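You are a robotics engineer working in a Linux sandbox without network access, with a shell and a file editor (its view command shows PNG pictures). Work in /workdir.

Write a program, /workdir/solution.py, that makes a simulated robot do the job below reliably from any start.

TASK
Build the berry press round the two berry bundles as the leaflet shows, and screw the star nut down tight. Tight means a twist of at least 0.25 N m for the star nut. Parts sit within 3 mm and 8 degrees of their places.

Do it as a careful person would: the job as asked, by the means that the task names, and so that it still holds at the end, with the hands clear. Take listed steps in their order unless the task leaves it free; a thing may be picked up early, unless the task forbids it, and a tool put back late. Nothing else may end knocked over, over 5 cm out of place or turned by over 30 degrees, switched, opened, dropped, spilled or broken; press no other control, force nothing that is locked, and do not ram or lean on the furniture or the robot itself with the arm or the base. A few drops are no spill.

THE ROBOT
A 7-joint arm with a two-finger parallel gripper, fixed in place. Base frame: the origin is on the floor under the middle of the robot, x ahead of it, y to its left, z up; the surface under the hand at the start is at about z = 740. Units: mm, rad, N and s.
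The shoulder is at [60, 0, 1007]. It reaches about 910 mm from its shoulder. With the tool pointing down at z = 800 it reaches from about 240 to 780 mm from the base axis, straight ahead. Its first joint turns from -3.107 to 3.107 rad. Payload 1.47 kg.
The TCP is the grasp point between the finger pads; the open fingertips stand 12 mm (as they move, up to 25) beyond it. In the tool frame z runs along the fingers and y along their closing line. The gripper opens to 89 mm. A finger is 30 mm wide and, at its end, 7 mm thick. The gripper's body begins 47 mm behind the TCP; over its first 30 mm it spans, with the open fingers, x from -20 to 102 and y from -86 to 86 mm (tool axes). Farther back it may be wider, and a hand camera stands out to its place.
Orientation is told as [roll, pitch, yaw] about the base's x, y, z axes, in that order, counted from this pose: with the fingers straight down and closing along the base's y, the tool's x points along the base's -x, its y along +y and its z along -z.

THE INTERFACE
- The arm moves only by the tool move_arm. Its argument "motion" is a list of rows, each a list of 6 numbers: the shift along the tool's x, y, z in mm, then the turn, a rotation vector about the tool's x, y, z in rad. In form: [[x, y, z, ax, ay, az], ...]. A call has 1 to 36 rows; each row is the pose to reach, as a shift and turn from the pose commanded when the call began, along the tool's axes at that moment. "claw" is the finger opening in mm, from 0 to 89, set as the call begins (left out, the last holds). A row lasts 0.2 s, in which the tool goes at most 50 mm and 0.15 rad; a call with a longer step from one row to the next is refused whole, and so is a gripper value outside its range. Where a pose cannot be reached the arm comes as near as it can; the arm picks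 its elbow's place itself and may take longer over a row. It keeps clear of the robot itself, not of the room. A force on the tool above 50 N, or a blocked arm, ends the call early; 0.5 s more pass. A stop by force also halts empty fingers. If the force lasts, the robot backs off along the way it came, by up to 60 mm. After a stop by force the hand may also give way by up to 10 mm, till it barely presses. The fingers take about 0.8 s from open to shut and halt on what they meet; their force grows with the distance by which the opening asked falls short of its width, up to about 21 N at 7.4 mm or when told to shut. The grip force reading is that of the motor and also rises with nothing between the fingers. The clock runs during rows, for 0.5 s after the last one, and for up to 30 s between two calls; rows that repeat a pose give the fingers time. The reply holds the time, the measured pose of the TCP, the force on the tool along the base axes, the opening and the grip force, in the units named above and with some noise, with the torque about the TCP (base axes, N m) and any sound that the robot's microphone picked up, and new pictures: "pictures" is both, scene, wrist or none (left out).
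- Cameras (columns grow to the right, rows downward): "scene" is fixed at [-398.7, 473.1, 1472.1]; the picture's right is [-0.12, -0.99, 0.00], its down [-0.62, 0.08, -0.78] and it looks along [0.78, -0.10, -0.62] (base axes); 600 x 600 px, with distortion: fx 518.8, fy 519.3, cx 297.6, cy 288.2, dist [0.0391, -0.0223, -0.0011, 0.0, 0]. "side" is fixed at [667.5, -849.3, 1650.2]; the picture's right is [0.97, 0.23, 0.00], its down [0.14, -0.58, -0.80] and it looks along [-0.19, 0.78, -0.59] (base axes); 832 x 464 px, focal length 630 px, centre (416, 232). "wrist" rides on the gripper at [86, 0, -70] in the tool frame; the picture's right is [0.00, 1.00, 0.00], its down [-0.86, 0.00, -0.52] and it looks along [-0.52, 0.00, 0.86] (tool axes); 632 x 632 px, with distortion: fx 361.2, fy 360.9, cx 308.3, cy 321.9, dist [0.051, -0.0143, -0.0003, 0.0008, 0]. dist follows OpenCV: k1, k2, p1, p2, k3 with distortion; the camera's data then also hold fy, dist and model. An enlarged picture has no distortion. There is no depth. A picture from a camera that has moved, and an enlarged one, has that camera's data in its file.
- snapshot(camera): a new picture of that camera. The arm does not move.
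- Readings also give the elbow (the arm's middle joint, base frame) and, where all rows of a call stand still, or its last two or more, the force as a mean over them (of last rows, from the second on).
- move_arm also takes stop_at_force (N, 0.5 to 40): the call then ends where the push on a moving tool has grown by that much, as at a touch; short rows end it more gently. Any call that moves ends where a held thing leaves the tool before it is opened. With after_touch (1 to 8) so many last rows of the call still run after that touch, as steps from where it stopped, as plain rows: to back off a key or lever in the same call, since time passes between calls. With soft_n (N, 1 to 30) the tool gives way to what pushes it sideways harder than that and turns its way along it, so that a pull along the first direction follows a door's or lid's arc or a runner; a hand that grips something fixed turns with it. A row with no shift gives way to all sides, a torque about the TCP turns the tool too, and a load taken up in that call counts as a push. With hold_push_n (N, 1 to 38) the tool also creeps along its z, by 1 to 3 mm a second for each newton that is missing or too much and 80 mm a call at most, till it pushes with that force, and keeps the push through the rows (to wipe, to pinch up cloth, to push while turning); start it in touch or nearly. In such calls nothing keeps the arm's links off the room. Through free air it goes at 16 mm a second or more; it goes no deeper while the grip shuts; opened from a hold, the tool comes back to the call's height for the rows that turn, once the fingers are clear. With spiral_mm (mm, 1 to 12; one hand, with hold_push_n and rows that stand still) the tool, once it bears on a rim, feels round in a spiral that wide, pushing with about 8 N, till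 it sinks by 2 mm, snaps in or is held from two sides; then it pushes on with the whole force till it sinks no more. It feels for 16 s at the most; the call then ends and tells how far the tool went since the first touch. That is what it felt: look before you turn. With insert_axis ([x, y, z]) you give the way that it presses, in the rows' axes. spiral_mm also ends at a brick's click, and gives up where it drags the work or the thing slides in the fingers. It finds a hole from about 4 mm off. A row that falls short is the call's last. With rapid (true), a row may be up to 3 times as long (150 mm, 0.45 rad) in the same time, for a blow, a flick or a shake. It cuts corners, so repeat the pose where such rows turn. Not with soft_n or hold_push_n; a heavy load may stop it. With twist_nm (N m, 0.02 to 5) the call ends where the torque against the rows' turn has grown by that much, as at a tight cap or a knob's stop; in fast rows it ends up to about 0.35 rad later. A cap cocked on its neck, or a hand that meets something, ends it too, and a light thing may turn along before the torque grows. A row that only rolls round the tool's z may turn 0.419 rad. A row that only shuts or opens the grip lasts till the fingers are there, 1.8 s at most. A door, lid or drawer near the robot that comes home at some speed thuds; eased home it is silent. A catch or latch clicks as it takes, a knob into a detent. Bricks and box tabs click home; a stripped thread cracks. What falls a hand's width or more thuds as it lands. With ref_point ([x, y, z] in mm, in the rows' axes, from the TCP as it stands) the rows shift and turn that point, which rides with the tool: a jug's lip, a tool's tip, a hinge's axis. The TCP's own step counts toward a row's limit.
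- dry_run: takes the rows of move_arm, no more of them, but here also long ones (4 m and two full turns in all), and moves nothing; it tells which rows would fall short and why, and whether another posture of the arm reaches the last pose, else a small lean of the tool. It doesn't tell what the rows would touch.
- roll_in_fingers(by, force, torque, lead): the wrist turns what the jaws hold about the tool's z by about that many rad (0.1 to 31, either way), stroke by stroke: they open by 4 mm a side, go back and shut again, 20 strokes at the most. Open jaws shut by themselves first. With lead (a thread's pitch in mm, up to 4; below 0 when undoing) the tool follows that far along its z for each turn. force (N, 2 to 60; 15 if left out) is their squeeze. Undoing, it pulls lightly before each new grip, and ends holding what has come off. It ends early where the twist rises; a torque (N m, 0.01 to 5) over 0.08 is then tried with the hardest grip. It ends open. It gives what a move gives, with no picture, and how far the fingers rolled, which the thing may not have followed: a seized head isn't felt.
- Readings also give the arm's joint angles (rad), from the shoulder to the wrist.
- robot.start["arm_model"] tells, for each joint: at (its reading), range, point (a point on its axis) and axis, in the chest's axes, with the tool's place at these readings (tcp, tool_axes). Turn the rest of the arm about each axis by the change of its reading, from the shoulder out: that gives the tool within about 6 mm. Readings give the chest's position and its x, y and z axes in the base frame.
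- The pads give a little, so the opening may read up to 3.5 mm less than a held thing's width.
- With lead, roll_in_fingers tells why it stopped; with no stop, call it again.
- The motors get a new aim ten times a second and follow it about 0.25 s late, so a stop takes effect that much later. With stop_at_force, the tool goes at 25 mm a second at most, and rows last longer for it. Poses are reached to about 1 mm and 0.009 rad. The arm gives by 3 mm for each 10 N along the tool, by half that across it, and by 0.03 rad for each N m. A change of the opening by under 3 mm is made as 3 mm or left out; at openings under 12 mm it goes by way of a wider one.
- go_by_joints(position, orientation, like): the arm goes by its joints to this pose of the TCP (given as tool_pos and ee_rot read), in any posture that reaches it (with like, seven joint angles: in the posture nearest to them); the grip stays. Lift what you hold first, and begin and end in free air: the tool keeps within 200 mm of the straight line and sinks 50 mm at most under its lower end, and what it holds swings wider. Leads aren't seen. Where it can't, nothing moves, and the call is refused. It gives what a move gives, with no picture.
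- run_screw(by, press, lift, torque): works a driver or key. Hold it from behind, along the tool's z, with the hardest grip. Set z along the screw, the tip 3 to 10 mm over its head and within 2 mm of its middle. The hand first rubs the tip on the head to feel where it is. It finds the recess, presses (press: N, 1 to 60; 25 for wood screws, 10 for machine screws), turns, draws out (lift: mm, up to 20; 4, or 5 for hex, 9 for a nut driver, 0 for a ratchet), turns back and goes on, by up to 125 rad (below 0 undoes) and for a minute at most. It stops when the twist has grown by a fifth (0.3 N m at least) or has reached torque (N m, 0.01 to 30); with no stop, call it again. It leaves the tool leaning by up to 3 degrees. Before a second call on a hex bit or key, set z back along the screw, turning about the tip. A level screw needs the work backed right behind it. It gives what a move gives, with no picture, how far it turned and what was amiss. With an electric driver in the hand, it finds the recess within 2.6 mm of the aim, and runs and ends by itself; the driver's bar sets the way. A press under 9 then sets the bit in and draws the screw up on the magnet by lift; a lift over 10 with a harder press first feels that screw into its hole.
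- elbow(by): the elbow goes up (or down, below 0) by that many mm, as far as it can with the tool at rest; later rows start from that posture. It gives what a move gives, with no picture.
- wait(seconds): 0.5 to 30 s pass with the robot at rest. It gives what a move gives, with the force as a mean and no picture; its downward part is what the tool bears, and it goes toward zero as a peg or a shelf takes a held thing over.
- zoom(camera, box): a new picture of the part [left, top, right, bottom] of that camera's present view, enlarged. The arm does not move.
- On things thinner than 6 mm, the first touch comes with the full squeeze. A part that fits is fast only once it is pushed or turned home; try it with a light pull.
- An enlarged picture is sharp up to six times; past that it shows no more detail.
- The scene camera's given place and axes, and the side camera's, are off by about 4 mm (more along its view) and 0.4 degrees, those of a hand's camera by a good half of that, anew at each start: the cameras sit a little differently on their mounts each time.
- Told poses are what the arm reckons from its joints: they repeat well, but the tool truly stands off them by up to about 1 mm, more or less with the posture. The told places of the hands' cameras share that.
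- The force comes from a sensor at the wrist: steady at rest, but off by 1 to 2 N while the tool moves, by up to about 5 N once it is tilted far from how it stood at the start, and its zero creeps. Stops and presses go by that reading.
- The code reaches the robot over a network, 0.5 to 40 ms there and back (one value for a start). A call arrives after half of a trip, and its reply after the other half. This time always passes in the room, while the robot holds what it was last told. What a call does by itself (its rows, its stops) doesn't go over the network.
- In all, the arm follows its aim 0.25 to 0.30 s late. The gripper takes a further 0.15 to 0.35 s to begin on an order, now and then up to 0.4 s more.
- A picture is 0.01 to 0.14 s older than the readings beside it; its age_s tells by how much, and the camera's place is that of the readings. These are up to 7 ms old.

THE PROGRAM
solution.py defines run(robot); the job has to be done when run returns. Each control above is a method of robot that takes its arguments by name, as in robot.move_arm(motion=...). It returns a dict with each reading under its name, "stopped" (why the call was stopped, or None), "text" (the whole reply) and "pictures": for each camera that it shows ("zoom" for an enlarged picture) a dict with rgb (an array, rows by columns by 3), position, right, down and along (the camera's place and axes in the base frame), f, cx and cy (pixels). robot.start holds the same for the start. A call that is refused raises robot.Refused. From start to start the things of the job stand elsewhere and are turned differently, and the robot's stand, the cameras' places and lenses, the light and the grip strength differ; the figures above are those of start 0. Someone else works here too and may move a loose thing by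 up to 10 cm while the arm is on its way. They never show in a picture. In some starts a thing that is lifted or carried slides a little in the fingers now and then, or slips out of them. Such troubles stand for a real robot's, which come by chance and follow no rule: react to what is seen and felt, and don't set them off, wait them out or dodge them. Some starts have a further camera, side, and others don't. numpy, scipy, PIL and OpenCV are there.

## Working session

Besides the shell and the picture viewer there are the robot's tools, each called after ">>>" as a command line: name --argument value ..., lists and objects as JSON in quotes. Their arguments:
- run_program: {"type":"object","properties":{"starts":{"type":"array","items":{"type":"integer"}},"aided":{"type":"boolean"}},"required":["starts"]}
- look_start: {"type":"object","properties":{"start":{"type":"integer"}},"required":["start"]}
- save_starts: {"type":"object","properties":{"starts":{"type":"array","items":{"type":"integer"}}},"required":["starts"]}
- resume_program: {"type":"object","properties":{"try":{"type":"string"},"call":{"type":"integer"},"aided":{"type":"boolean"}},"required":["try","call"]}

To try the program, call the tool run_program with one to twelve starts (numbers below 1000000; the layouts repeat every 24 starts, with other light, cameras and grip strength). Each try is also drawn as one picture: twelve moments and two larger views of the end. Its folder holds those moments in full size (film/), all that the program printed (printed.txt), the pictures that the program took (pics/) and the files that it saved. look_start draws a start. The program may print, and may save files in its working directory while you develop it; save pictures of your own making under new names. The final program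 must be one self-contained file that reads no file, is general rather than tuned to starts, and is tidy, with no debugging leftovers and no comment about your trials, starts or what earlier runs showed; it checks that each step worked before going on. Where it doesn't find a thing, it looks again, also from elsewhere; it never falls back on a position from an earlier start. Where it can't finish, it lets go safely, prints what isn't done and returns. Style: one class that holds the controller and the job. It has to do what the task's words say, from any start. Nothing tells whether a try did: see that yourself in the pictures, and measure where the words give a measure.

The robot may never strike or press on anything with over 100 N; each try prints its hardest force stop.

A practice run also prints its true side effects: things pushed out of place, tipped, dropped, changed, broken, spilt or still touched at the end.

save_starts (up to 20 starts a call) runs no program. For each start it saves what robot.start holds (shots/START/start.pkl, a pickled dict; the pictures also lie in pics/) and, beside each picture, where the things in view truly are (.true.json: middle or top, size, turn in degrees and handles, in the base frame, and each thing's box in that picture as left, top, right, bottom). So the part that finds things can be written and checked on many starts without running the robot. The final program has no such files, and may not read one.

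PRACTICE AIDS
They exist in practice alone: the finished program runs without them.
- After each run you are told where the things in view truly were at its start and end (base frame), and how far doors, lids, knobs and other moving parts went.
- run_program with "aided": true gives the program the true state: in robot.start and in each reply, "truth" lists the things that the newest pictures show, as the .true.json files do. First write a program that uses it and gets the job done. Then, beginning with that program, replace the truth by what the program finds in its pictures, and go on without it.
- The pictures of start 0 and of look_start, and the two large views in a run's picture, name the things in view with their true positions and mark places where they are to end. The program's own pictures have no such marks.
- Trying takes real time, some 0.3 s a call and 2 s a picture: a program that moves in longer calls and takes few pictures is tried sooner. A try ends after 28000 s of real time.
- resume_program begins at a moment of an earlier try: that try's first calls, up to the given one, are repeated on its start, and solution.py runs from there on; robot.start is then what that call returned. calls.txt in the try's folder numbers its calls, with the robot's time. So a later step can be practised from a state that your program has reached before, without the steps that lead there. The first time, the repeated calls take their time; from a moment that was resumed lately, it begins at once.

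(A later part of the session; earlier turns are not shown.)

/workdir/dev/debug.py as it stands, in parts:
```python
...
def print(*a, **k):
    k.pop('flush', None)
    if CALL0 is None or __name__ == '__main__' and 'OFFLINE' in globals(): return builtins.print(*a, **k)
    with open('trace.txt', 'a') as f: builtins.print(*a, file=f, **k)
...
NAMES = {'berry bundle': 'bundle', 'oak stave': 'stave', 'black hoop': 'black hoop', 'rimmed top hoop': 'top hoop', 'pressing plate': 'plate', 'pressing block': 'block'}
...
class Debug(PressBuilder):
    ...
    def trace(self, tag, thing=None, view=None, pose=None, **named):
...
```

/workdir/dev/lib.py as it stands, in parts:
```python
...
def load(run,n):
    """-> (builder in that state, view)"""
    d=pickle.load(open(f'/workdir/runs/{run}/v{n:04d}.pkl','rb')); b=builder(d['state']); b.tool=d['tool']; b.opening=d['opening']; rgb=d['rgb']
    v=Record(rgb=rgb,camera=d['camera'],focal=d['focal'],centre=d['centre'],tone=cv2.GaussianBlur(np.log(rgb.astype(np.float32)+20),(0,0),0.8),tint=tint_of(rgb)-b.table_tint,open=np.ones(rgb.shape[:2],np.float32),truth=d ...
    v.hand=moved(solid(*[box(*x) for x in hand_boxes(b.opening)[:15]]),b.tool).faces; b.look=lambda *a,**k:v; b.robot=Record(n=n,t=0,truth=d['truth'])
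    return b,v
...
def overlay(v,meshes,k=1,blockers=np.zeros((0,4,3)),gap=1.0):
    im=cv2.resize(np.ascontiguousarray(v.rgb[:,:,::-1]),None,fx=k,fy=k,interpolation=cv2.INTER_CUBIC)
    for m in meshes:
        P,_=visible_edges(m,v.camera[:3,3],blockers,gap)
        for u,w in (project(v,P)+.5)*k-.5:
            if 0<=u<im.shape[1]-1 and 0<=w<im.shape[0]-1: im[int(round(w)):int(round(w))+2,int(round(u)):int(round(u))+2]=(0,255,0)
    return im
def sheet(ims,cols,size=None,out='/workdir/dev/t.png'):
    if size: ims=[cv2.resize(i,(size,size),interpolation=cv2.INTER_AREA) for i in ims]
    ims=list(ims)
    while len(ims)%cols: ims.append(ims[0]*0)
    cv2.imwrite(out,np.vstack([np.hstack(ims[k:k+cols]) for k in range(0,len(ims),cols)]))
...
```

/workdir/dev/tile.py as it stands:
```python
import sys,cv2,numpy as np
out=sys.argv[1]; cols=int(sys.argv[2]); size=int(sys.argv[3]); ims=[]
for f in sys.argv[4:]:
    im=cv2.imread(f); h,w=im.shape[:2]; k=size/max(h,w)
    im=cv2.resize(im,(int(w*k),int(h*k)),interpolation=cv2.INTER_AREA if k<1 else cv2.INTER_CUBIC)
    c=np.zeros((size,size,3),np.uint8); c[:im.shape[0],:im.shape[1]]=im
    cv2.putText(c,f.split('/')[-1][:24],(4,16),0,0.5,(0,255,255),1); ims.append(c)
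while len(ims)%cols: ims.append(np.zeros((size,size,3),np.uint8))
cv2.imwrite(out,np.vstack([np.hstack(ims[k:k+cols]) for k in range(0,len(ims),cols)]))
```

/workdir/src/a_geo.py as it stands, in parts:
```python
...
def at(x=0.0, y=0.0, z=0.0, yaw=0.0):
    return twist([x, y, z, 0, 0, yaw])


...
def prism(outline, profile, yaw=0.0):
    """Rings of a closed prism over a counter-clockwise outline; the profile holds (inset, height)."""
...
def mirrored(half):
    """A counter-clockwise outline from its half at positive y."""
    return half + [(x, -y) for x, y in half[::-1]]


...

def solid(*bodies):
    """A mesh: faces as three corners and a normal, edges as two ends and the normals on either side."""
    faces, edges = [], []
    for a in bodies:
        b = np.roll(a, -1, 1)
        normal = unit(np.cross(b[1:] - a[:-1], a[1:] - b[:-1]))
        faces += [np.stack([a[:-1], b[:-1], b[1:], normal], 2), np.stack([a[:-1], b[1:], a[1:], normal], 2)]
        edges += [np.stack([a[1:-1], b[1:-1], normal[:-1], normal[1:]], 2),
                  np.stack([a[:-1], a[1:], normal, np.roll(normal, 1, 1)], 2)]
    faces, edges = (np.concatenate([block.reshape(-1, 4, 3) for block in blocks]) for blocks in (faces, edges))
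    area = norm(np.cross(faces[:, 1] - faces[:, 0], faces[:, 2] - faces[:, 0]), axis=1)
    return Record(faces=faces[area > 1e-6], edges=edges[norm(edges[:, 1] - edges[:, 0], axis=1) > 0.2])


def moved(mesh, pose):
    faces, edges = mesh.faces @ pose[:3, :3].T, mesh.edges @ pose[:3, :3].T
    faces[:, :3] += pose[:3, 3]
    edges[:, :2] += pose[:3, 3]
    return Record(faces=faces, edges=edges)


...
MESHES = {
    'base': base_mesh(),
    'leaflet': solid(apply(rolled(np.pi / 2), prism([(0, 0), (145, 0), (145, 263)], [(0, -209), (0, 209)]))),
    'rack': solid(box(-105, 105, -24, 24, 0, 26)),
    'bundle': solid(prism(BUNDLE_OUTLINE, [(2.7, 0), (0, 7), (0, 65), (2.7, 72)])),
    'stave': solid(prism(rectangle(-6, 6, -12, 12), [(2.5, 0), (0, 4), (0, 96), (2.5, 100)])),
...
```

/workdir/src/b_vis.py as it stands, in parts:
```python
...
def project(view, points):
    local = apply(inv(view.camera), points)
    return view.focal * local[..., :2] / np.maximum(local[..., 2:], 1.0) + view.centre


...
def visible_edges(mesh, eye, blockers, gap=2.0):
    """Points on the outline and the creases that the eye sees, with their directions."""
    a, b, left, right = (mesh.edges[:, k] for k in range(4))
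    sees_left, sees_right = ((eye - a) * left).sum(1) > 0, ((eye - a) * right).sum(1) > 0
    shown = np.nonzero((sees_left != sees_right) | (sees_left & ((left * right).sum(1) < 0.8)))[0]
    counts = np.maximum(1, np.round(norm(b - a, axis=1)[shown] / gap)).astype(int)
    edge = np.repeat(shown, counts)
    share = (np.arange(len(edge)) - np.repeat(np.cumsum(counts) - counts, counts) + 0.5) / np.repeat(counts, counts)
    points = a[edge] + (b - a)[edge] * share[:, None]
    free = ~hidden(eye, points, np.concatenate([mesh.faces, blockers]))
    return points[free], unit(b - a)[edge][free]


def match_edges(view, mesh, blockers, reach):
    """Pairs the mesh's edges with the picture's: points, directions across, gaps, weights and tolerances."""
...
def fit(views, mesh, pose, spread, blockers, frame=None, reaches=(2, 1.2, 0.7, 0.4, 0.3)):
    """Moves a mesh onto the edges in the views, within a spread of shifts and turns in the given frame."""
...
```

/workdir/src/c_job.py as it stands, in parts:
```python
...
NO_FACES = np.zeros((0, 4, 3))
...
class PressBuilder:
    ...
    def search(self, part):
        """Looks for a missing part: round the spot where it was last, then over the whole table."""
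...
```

```bash
cd /workdir && cat > dev/ev.py <<'EOF'
"""events in runs: ev.py RUNPREFIX [maxlines]"""
import sys,glob,re
for d in sorted(glob.glob(f'/workdir/runs/{sys.argv[1]}*'),key=lambda d:int(d.split('start')[1])):
    out=[];go=False;kind=''
    for l in open(d+'/trace.txt'):
        l=l.rstrip()
        if l.startswith('=='): go=True; kind=l.split(' cpu')[0].split(' ',2)[2]; continue
        if not go or kind in sys.argv[3:]: continue
        q=re.search(r'quality=\[?([\d.]+)(?: ([\d.]+)\])?',l); q=max(float(x) for x in q.groups() if x) if q else 1
        e=re.search(r'err \[([^\]]*)\]',l); e=max(abs(float(x)) for x in e.group(1).split()) if e else 0
        sl=re.search(r'slid=\[(.*?)\]',l); big=False
        if sl and q>0:
            v=[abs(float(x)) for x in sl.group(1).replace('|','').split()]; qq=re.search(r'quality=\[([\d.]+) ([\d.]+)',l); big=float(qq.group(2))>float(qq.group(1))+.05 and (max(v[:3])>3.5 or max(v[3:])>4)
        if ('STOP' in l and kind!='nut') or 'REFUSED' in l or 'SOUND' in l or ' found ' in l or (q<0.55 and ' base ' not in l) or e>(3 if 'seated' in l else 2.5) or big or ' None 0.00' in l or ' rack 1.00' in l or 'Error' in l:
            l=re.sub(r'stopped in row (\d+): the force on the tool changed.*got',r'touch row \1',l); l=re.sub(r'; the commanded pose is now the measured one| all=\[.*?\]|quality','',l)
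            out.append(l.strip()[:150])
    print('---',d.split('/')[-1],len(out)); print('\n'.join(out[:int(sys.argv[2]) if len(sys.argv)>2 else 8]))
EOF
python dev/ev.py 014 9 'top hoop'
```

```text
--- 014_start0 15
#32 t64 plan bundle plan=[<-1 -1 71 y-90 t30> 30 None 0.00 3.05]
#56 REFUSED go_by_joints it found no way there; nothing moved
#57 REFUSED go_by_joints it found no way there; nothing moved
#112 t210 measure stave score=0.65 =0.85 <488 193 748 y135 t0> | err [-2.95 -2.97 0.18] yaw 4 tilt 0
#131 t249 measure stave score=0.34 =0.76 <167 456 748 y124 t0> | err [-5.50 -3.55 0.24] yaw 5 tilt 0
#134 t252 between stave =0.65 off=[0.3 0.5 0.3 | -0.4 -0.4 -0.6] | err [-5.22 -3.02 0.54] yaw 4 tilt 0
#151 t286 measure stave score=0.45 =0.87 <516 161 748 y129 t0> | err [-2.71 -0.81 0.09] yaw -2 tilt 0
#169 t324 measure stave score=0.30 =0.73 <544 125 748 y135 t0> | err [-4.20 -4.32 0.31] yaw 4 tilt 0
#172 t327 between stave =0.75 off=[1.5 1.8 -0.2 | -0.2 -0.1 -2.4] | err [-2.68 -2.52 0.09] yaw 2 tilt 0
--- 014_start1 3
#128 t256 measure stave score=0.93 =0.92 <598 80 748 y-50 t0> | err [6.17 4.45 -0.16] yaw 2 tilt 0
#131 t260 between stave =0.76 off=[-1.6 -0.7 -0.1 | -0.0 -0.1 -0.2] | err [4.56 3.74 -0.25] yaw 2 tilt 0
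#135 t265 held stave =[0.88 0.91] slid=[1.6 -0.6 -2.0 | -0.2 3.4 0.2] | err [-0.82 3.17 -0.30] yaw -1 tilt 0
--- 014_start2 1
#143 t278 measure stave score=0.76 =0.81 <572 79 748 y106 t1> | err [-5.32 -1.73 0.29] yaw -3 tilt 0
--- 014_start3 6
#36 t69 measure bundle score=0.42 =0.51 <524 421 739 y60 t0> | err [0.88 0.03 -0.51] yaw -2 tilt 0
#124 t251 measure stave score=0.94 =0.67 <224 356 748 y137 t0> | err [-7.48 -8.43 -0.43] yaw -0 tilt 0
#127 t255 between stave =0.46 off=[-0.3 0.7 -0.4 | 0.0 0.0 0.2] | err [-7.81 -7.73 -0.85] yaw 0 tilt 0
#133 t262 held stave =[0.85 0.92] slid=[2.5 0.4 -6.1 | 0.2 8.0 -0.1] | err [-1.02 1.84 1.14] yaw -0 tilt 0
#146 STOP move_arm touch row 6 [-0.6, 0.3, 0.6]
#153 STOP move_arm touch row 5 [-1.0, 0.4, 0.5]
--- 014_start4 15
#22 STOP move_arm stopped in row 4: the held thing left the tool [-0.3, 0.1, 0.3]
#29 t58 found bundle score=0.25 <61 419 768 y175 t90> | err [-24.89 -7.45 -8.20] yaw -38 tilt 0
#29 t58 plan bundle plan=[<-1 4 47 y-90 t55> 30 None 0.00 7.02]
#33 t68 measure bundle score=0.11 =0.53 <73 417 768 y173 t90> | err [-11.29 -9.68 -8.09] yaw -40 tilt 2
#33 t68 plan bundle plan=[<-1 4 75 y-90 t55> 30 None 0.00 7.22]
#35 t71 measure bundle score=0.23 =0.56 <75 421 767 y170 t90> | err [-7.57 -5.42 -8.83] yaw -43 tilt 0
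#38 t75 between bundle =0.68 off=[0.2 0.4 0.1 | 0.0 0.2 0.3] | err [-7.39 -5.03 -8.68] yaw -43 tilt 0
#42 REFUSED go_by_joints it found no way there; nothing moved
#44 REFUSED go_by_joints it found no way there; nothing moved
--- 014_start5 6
#43 REFUSED go_by_joints it found no way there; nothing moved
#44 REFUSED go_by_joints it found no way there; nothing moved
#234 REFUSED go_by_joints it found no way there; nothing moved
#255 REFUSED go_by_joints it found no way there; nothing moved
#262 REFUSED go_by_joints it found no way there; nothing moved
#282 REFUSED go_by_joints it found no way there; nothing moved
--- 014_start6 1
#31 t64 plan bundle plan=[<-1 0 71 y-90 t16> 30 None 0.00 2.24]
--- 014_start7 2
#34 t65 plan bundle plan=[<-1 0 68 y180 t0> 56 None 0.00 1.35]
#263 t503 found black hoop score=0.77 <425 564 740 y143 t0> | err [-1.17 0.41 0.00] yaw 0 tilt 0
--- 014_start8 1
#166 t323 measure stave score=0.43 =0.83 <553 27 748 y133 t0> | err [-3.55 -2.28 0.08] yaw -2 tilt 0
--- 014_start9 12
#14 t22 plan bundle plan=[<1 -0 68 y-0 t22> 56 None 0.00 2.63]
#18 t40 plan bundle plan=[<-1 0 74 y-0 t16> 56 None 0.00 3.32]
#29 t57 held bundle =[0.80 0.75] slid=[-1.8 0.2 2.3 | 0.3 1.2 0.1] | err [-0.07 0.48 -2.51] yaw -0 tilt 0
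#42 t79 held bundle =[0.63 0.70] slid=[-6.0 -0.4 6.3 | 0.5 7.7 -0.0] | err [1.82 -3.71 0.85] yaw 1 tilt 2
#45 t86 held bundle =[0.63 0.69] slid=[-5.2 -0.1 -3.9 | -0.1 11.0 0.1] | err [1.18 -2.72 6.91] yaw 0 tilt 10
#47 STOP move_arm touch row 7 [-0.6, 0.6, -0.3]
#49 t94 held bundle =[0.56 0.70] slid=[11.4 0.5 6.1 | -0.1 -19.3 0.0] | err [0.79 -1.77 -2.18] yaw 1 tilt 18
#153 t300 measure stave score=0.90 =0.93 <227 427 748 y130 t0> | err [-2.92 -3.02 -0.17] yaw 1 tilt 0
#254 t513 held stave =[0.91 0.93] slid=[0.5 -0.2 -0.3 | 0.8 6.5 0.3] | err [-2.27 3.73 0.81] yaw -0 tilt 2
--- 014_start10 18
#18 t41 measure bundle score=0.32 =0.77 <229 320 740 y147 t0> | err [-5.52 3.90 0.17] yaw 172 tilt 0
#20 t45 measure bundle score=0.34 =0.72 <231 319 740 y151 t0> | err [-3.99 3.12 -0.04] yaw 176 tilt 0
#23 t49 between bundle =0.67 off=[0.6 0.1 0.6 | -0.1 0.3 0.2] | err [-3.36 3.20 0.54] yaw 176 tilt 0
#28 t56 held bundle =[0.62 0.73] slid=[1.7 0.4 0.3 | -0.3 -1.7 0.2] | err [-3.44 3.32 -2.21] yaw 176 tilt 0
#30 STOP move_arm touch row 15 [-0.7, -0.3, -0.5]
#32 t64 held bundle =[0.76 0.76] slid=[-0.4 0.3 -0.2 | -0.2 0.7 -0.2] | err [-3.12 3.90 -1.73] yaw 176 tilt 2
#34 STOP move_arm touch row 10 [-1.4, 1.3, -0.7]
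#36 t69 held bundle =[0.73 0.73] slid=[0.7 -0.1 -0.3 | -0.2 -0.9 0.2] | err [-3.55 3.95 -2.38] yaw 177 tilt 2
#38 STOP move_arm touch row 17 [-0.7, -0.2, -0.5]
--- 014_start11 6
#14 t24 plan bundle plan=[<-1 0 71 y-90 t10> 30 None 0.00 2.12]
#31 t64 measure bundle score=0.74 =0.48 <182 379 741 y148 t0> | err [-0.23 0.51 0.92] yaw -1 tilt 0
#56 REFUSED go_by_joints it found no way there; nothing moved
#171 REFUSED go_by_joints it found no way there; nothing moved
#256 t508 plan black hoop plan=[<82 0 31 y180 t0> 16 None 0.00 1.66]
#282 t562 held black hoop =[0.54 0.75] slid=[-3.9 -0.3 -1.4 | 0.5 18.9 0.2] | err [-0.13 0.55 -0.94] yaw 0 tilt 18
```

```bash
cd /workdir/runs && python ../dev/tile.py ../dev/t.png 4 440 014_start3/o0124.jpg 014_start1/o0128.jpg 014_start0/o0131.jpg 014_start0/o0169.jpg 014_start10/o0018.jpg 014_start10/o0028.jpg 014_start4/o0029.jpg 014_start4/o0035.jpg
```

```text
(no output)
```

View /workdir/dev/t.png

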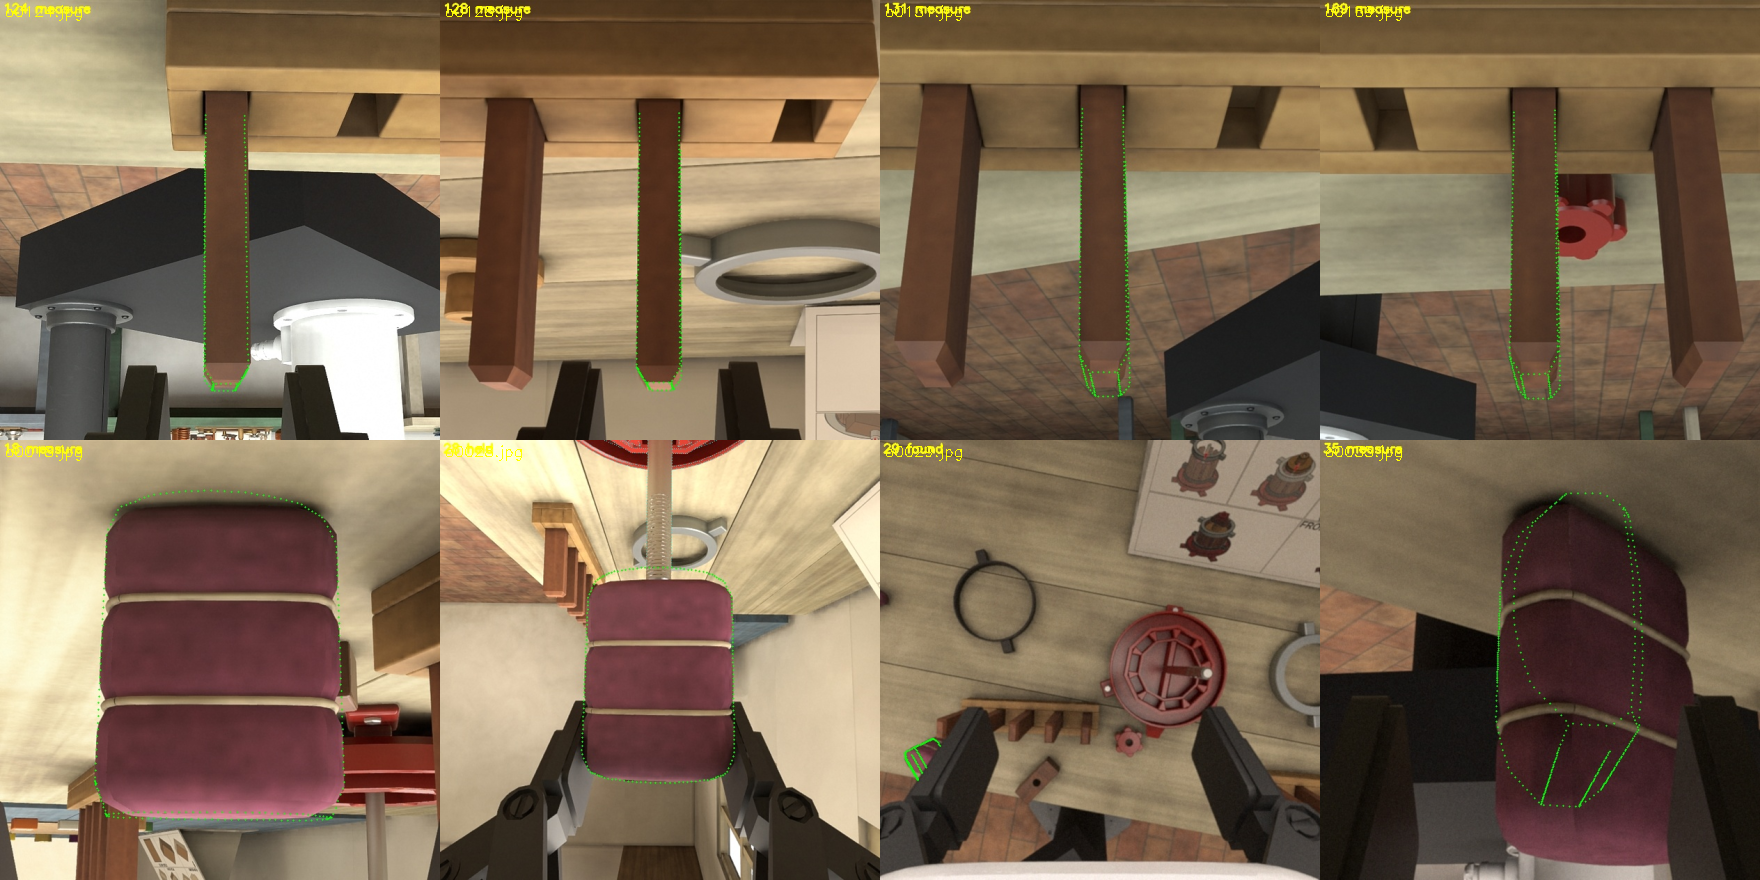

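```bash
cd /workdir/runs && grep -A12 '^#139\|^#14[0-3] ' 014_start3/trace.txt | grep -v ' base base' | sed 's/stopped in row \([0-9]*\): the force.*got/touch \1/' | cut -c1-150 | sed -n 1,9p; echo; grep -B4 '^#263' 014_start7/trace.txt | cut -c1-150; echo; grep -h 'STOP' 014_start6/trace.txt 014_start7/trace.txt | grep -v 'as much as\|left the tool' | cut -c1-200; python ../dev/tile.py ../dev/t.png 4 440 014_start9/o0042.jpg 014_start3/o0145.jpg $(ls 014_start7/o025[6-9].jpg | head -1) 014_start0/o0291.jpg
```

```text
#141 t275 held stave quality=[0.95 0.95] slid=[0.9 -0.0 -0.4 | -0.2 -1.6 0.2] | err [-1.12 -1.95 1.50] yaw 0 tilt 10
#141 t275 base rack quality=0.00 off=[0.0 -0.0 0.0 | 0.0 0.0 0.0]
#144 t280 held stave quality=[0.94 0.90] slid=[0.6 0.3 -0.5 | 0.2 -1.5 -0.2] | err [-1.07 -1.10 1.39] yaw 0 tilt 9
#144 t280 base rack quality=0.98 off=[-1.0 2.0 -1.4 | 0.0 0.0 -1.3]
  #146 STOP move_arm touch 6 [-0.6, 0.3, 0.6]
#146 t283 lowered stave left=[0.53 0.05 18.41] force=[-0.60 0.30 0.60]
#148 t286 held stave quality=[0.93 0.93] slid=[0.8 0.0 -0.5 | -0.0 -1.6 0.0] | err [-0.19 -1.46 0.61] yaw 0 tilt 8
#148 t286 base rack quality=0.95 off=[-0.1 -0.2 -0.2 | 0.0 0.0 -1.2]
#151 t291 held stave quality=[0.95 0.92] slid=[0.5 -0.3 0.1 | -0.1 -0.9 -0.0] | err [-1.07 -1.13 0.39] yaw 0 tilt 6

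#254 t492 base base quality=0.84 off=[0.1 0.1 -0.2 | -0.0 0.0 -0.3]
#256 t496 lowered stave left=[0.10 0.47 -0.23] force=[-0.30 -0.30 -0.10]
#259 t499 seated stave quality=0.90 off=[-0.7 -0.2 0.0 | 0.1 0.2 0.3] | err [0.56 0.31 0.19] yaw 0 tilt 0
== #259 black hoop cpu 149
#263 t503 found black hoop score=0.77 all=[0.77 0.77 0.76 0.76] <425 564 740 y143 t0> | err [-1.17 0.41 0.00] yaw 0 tilt 0
#263 t503 plan black hoop plan=[<84 0 31 y-0 t0> 16 base 0.50 0.86]

  #290 STOP go_by_joints the force on the tool passed its limit at 50 N (the readings are from after the stop); the commanded pose is now the measured one [0.8, -0.8, -4.0]
  #305 STOP go_by_joints the force on the tool passed its limit at 50 N (the readings are from after the stop); the commanded pose is now the measured one [-0.1, 0.2, -2.1][ WARN:0@0.015] global loadsave.cpp:275 findDecoder imread_('014_start3/o0145.jpg'): can't open/read file: check file path/integrity
Traceback (most recent call last):
  File "/workdir/runs/../dev/tile.py", line 4, in <module>
    im=cv2.imread(f); h,w=im.shape[:2]; k=size/max(h,w)
                          ^^^^^^^^
AttributeError: 'NoneType' object has no attribute 'shape'
```

View /workdir/dev/t.png

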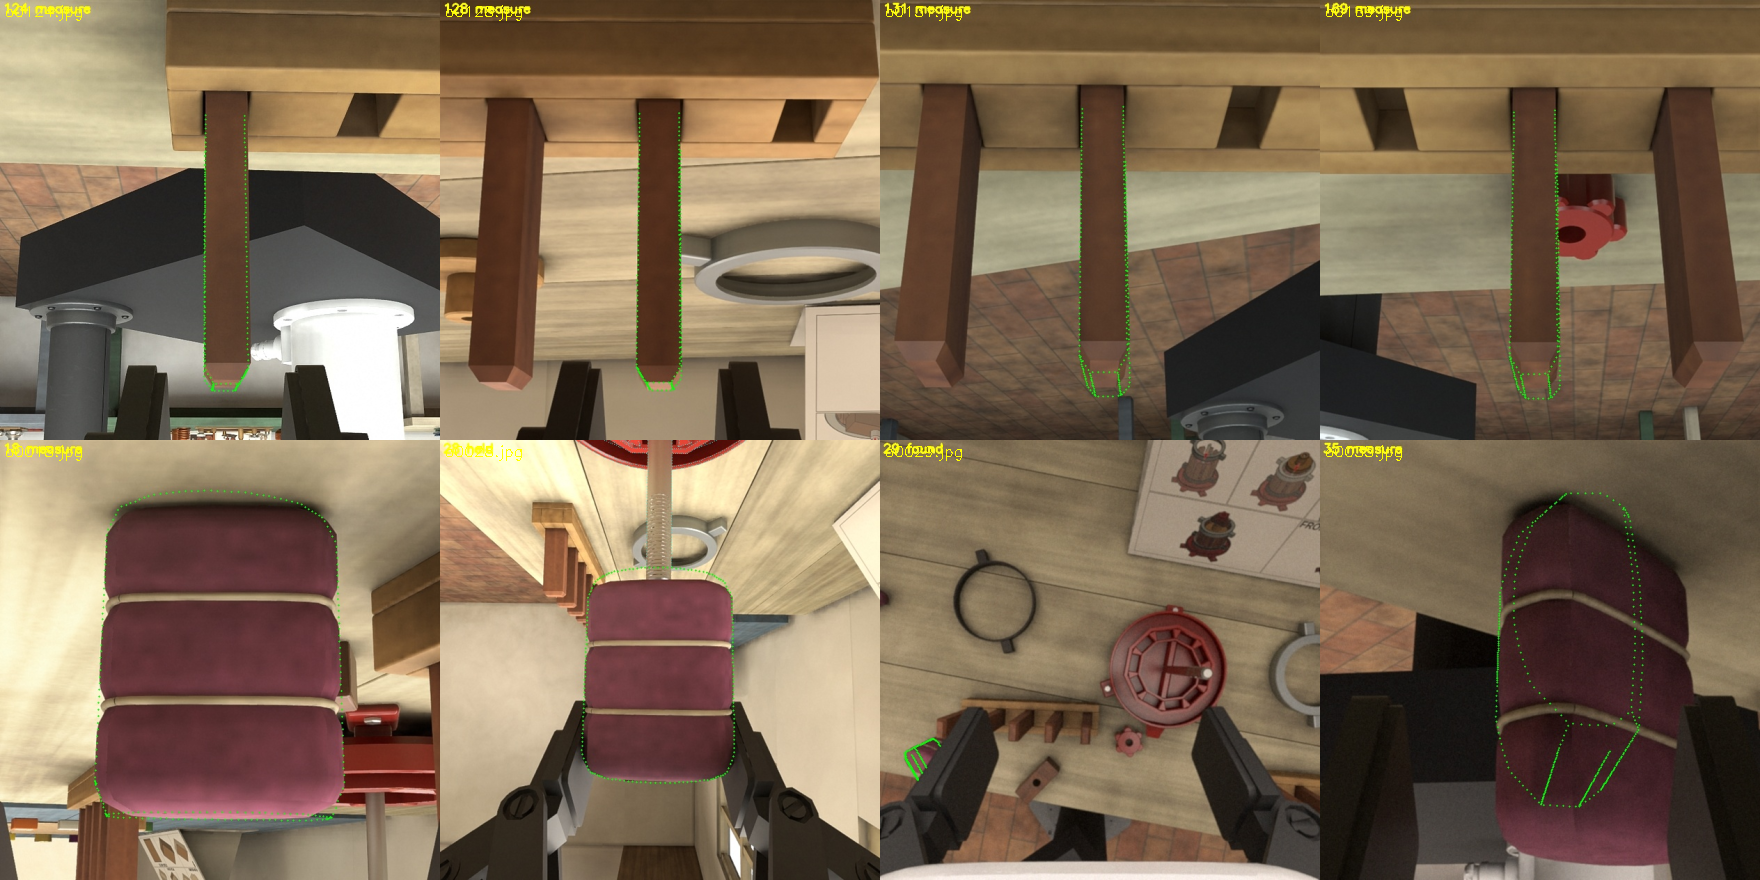

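```bash
cd /workdir && cat > dev/k12.py <<'EOF'
exec(open('/workdir/dev/lib.py').read())
import re
def bundle_views():
    out=[]
    for s in range(12):
        for l in open(f'/workdir/runs/014_start{s}/trace.txt'):
            m=re.match(r'#(\d+) t\d+ (measure|between|seated) bundle',l)
            if m and int(m.group(1))<80 and s!=4: out.append((s,int(m.group(1)),m.group(2)))
    return out
def true_pose(b,v,kind='bundle'):
    eye=v.camera[:3,3]; c=[t for t in v.truth if NAMES.get(t['name'])==kind]
    t=min(c,key=lambda t:norm(project(v,np.array(t['centre'],float))-np.array(v.rgb.shape[:2])/2))
    return at(*(np.array(t['centre'])-[0,0,36]),np.radians(t['yaw']))
if __name__=='__main__' and len(sys.argv)>1:
    ims=[]
    for s,n in [(6,int(sys.argv[1])),(10,18),(1,17),(11,int(sys.argv[2]))]:
        b,v=load(f'014_start{s}',n); p=true_pose(b,v); p=fit([v],MESHES['bundle'],p,[.5,.5,.3,.001,.001,.01],NO_FACES).pose
        ims.append(overlay(v,[moved(MESHES['bundle'],p)],1,v.hand,2))
    sheet(ims,4,480)
EOF
python - <<'EOF'
exec(open('/workdir/dev/k12.py').read().split("if __name__")[0])
print([x for x in bundle_views() if x[0] in (1,6,11)])
EOF
```

```text
[(1, 17, 'measure'), (1, 21, 'measure'), (1, 24, 'between'), (1, 36, 'seated'), (1, 38, 'measure'), (1, 41, 'between'), (1, 54, 'seated'), (6, 17, 'measure'), (6, 20, 'between'), (6, 31, 'seated'), (6, 34, 'measure'), (6, 37, 'between'), (6, 48, 'measure'), (6, 51, 'between'), (6, 65, 'seated'), (11, 17, 'measure'), (11, 20, 'between'), (11, 31, 'measure'), (11, 34, 'between'), (11, 47, 'seated'), (11, 49, 'measure'), (11, 52, 'between'), (11, 68, 'seated')]
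```

```bash
cd /workdir && python dev/k12.py 34 17
```

```text
(no output)
```

View /workdir/dev/t.png

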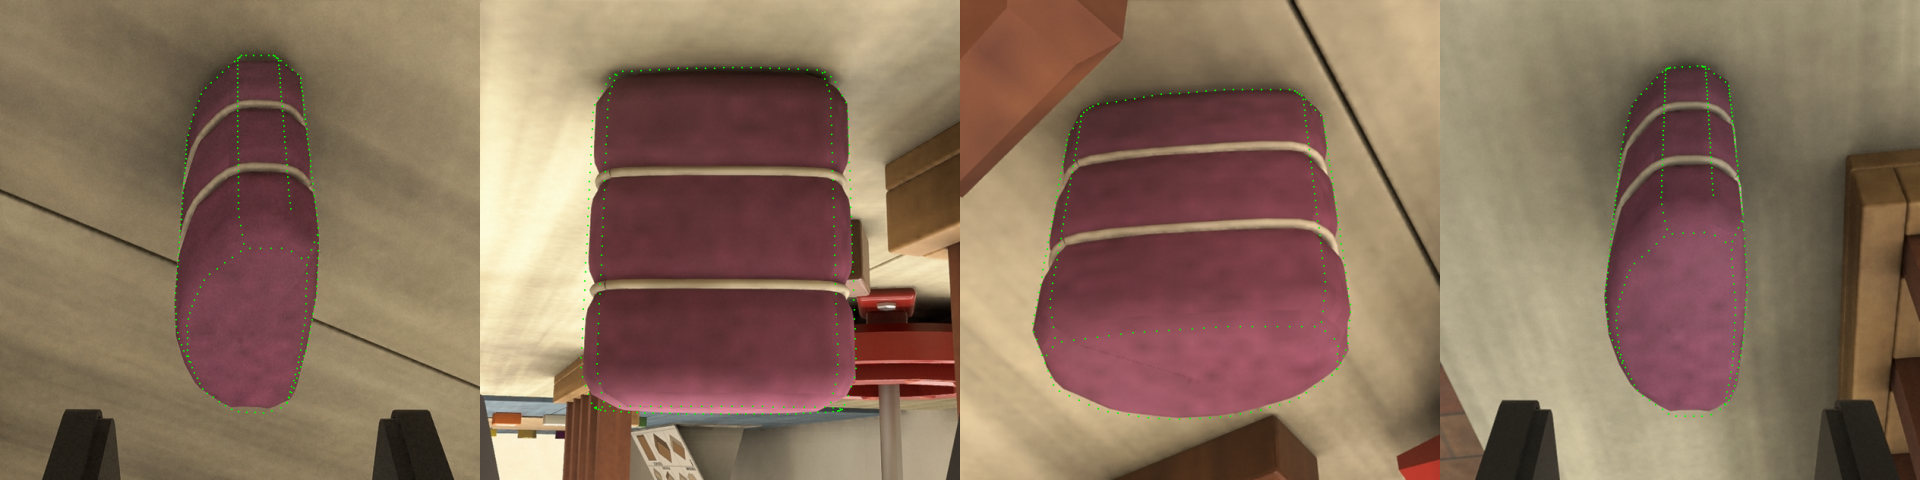

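```bash
cd /workdir && python - <<'EOF'
p='src/a_geo.py'; s=open(p).read()
s=s.replace('''def solid(*bodies):
    """A mesh: faces as three corners and a normal, edges as two ends and the normals on either side."""''','''def solid(*bodies, smooth=False):
    """A mesh: faces as three corners and a normal, edges as two ends and the normals on either side."""''')
s=s.replace("    return Record(faces=faces[area > 1e-6], edges=edges[norm(edges[:, 1] - edges[:, 0], axis=1) > 0.2])",
"""    edges = edges[norm(edges[:, 1] - edges[:, 0], axis=1) > 0.2]
    creases = ((edges[:, 2] * edges[:, 3]).sum(1) < 0.86) & (not smooth)
    return Record(faces=faces[area > 1e-6], edges=edges, creases=creases)""")
s=s.replace("    return Record(faces=faces, edges=edges)\n","    return Record(faces=faces, edges=edges, creases=mesh.creases)\n")
open(p,'w').write(s)
p='src/b_vis.py'; s=open(p).read()
s=s.replace("(sees_left & ((left * right).sum(1) < 0.8))","(sees_left & mesh.creases)")
open(p,'w').write(s)
EOF
cat > dev/k13.py <<'EOF'
exec(open('/workdir/dev/k12.py').read().split("if __name__")[0])
V=[]
for s,n,tag in bundle_views():
    if tag=='seated': continue
    b,v=load(f'014_start{s}',n); V.append([v,true_pose(b,v),true_pose(b,v)])
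V=V[::2][:26]; print(len(V))
def mesh(q):
    half=[tuple(x) for x in q[:14].reshape(7,2)]; o=np.array(mirrored(half)); se,ze,sg,wg,z1,z2,r,st,cx=q[14:]
    def ring(s,z): return np.c_[(o-[cx,0])*s+[cx,0],np.full(len(o),z)]
    prof=[(0,0),(se,0),(1,ze),(1,z1-wg),(sg,z1),(1,z1+wg),(1,z2-wg),(sg,z2),(1,z2+wg),(1,72-ze),(se,72),(0,72)]
    body=np.array([ring(*x) for x in prof])
    ties=[prism(ring(st,0)[:,:2],[(-r*np.sin(a),z-r*np.cos(a)) for a in np.linspace(0,np.pi,5)]) for z in (z1,z2)]
    return solid(body,*ties,smooth=True)
q=np.r_[np.ravel([(14.1, 5), (12.8, 11), (10.2, 18.8), (2, 27.4), (-7.7, 27.8), (-13.4, 23.5), (-14.9, 8)]),.85,7,.93,4,23.5,48.5,1.0,.95,0]
step=np.r_[np.full(14,.5),.02,1,.015,.8,.4,.4,.15,.012,2]
def score(q,reach):
    m=mesh(q); t=[]
    for v,p,_ in V:
        _,_,g,w,l=match_edges(v,moved(m,p),v.hand,reach); t.append((w*np.exp(-.5*(g/reach)**2)).sum()/(len(g)+5))
    return np.mean(t)
for it,reach in enumerate((1,.8,.6,.5,.4,.35,.3)):
    m=mesh(q); qs=[]
    for x in V:
        f=fit([x[0]],m,x[2],[.4,.4,.2,.001,.001,.008],NO_FACES); x[1]=f.pose; qs.append(f.quality)
    best=score(q,reach)
    for k in range(len(q)):
        for sg in (1,-1):
            moved_=False
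            for _ in range(3):
                c=q.copy(); c[k]+=sg*step[k]*min(1,reach*1.3); s=score(c,reach)
                if s>best+1e-4: best,q,moved_=s,c,True
                else: break
            if moved_: break
    print(it,round(best,3),np.mean(qs).round(2),np.min(qs).round(2),np.round(q,3).tolist(),flush=True)
m=mesh(q); sheet([overlay(x[0],[moved(m,x[1])],1,x[0].hand,2) for x in V[::7][:4]],4,480)
EOF
time python dev/k13.py | tail -3
```

```text
4 0.851 0.92 0.77 [14.1, 4.675, 12.8, 11.0, 9.94, 19.56, 2.0, 27.075, -7.44, 27.54, -13.4, 23.76, -14.4, 8.26, 0.807, 5.35, 0.938, 5.256, 23.9, 48.1, 1.0, 0.95, 1.56]
5 0.841 0.94 0.9 [14.1, 4.675, 12.8, 11.455, 9.94, 19.56, 2.0, 27.075, -7.668, 27.54, -13.4, 23.533, -14.4, 8.487, 0.807, 5.35, 0.932, 5.256, 24.082, 48.1, 1.0, 0.955, 1.56]
6 0.821 0.95 0.9 [14.1, 4.675, 12.8, 11.65, 9.745, 19.755, 2.0, 27.075, -7.668, 27.54, -13.205, 23.728, -14.4, 8.682, 0.807, 5.35, 0.932, 5.256, 24.082, 48.1, 1.0, 0.955, 1.56]
real	0m29.806s
user	0m40.034s
sys	0m0.833s
```

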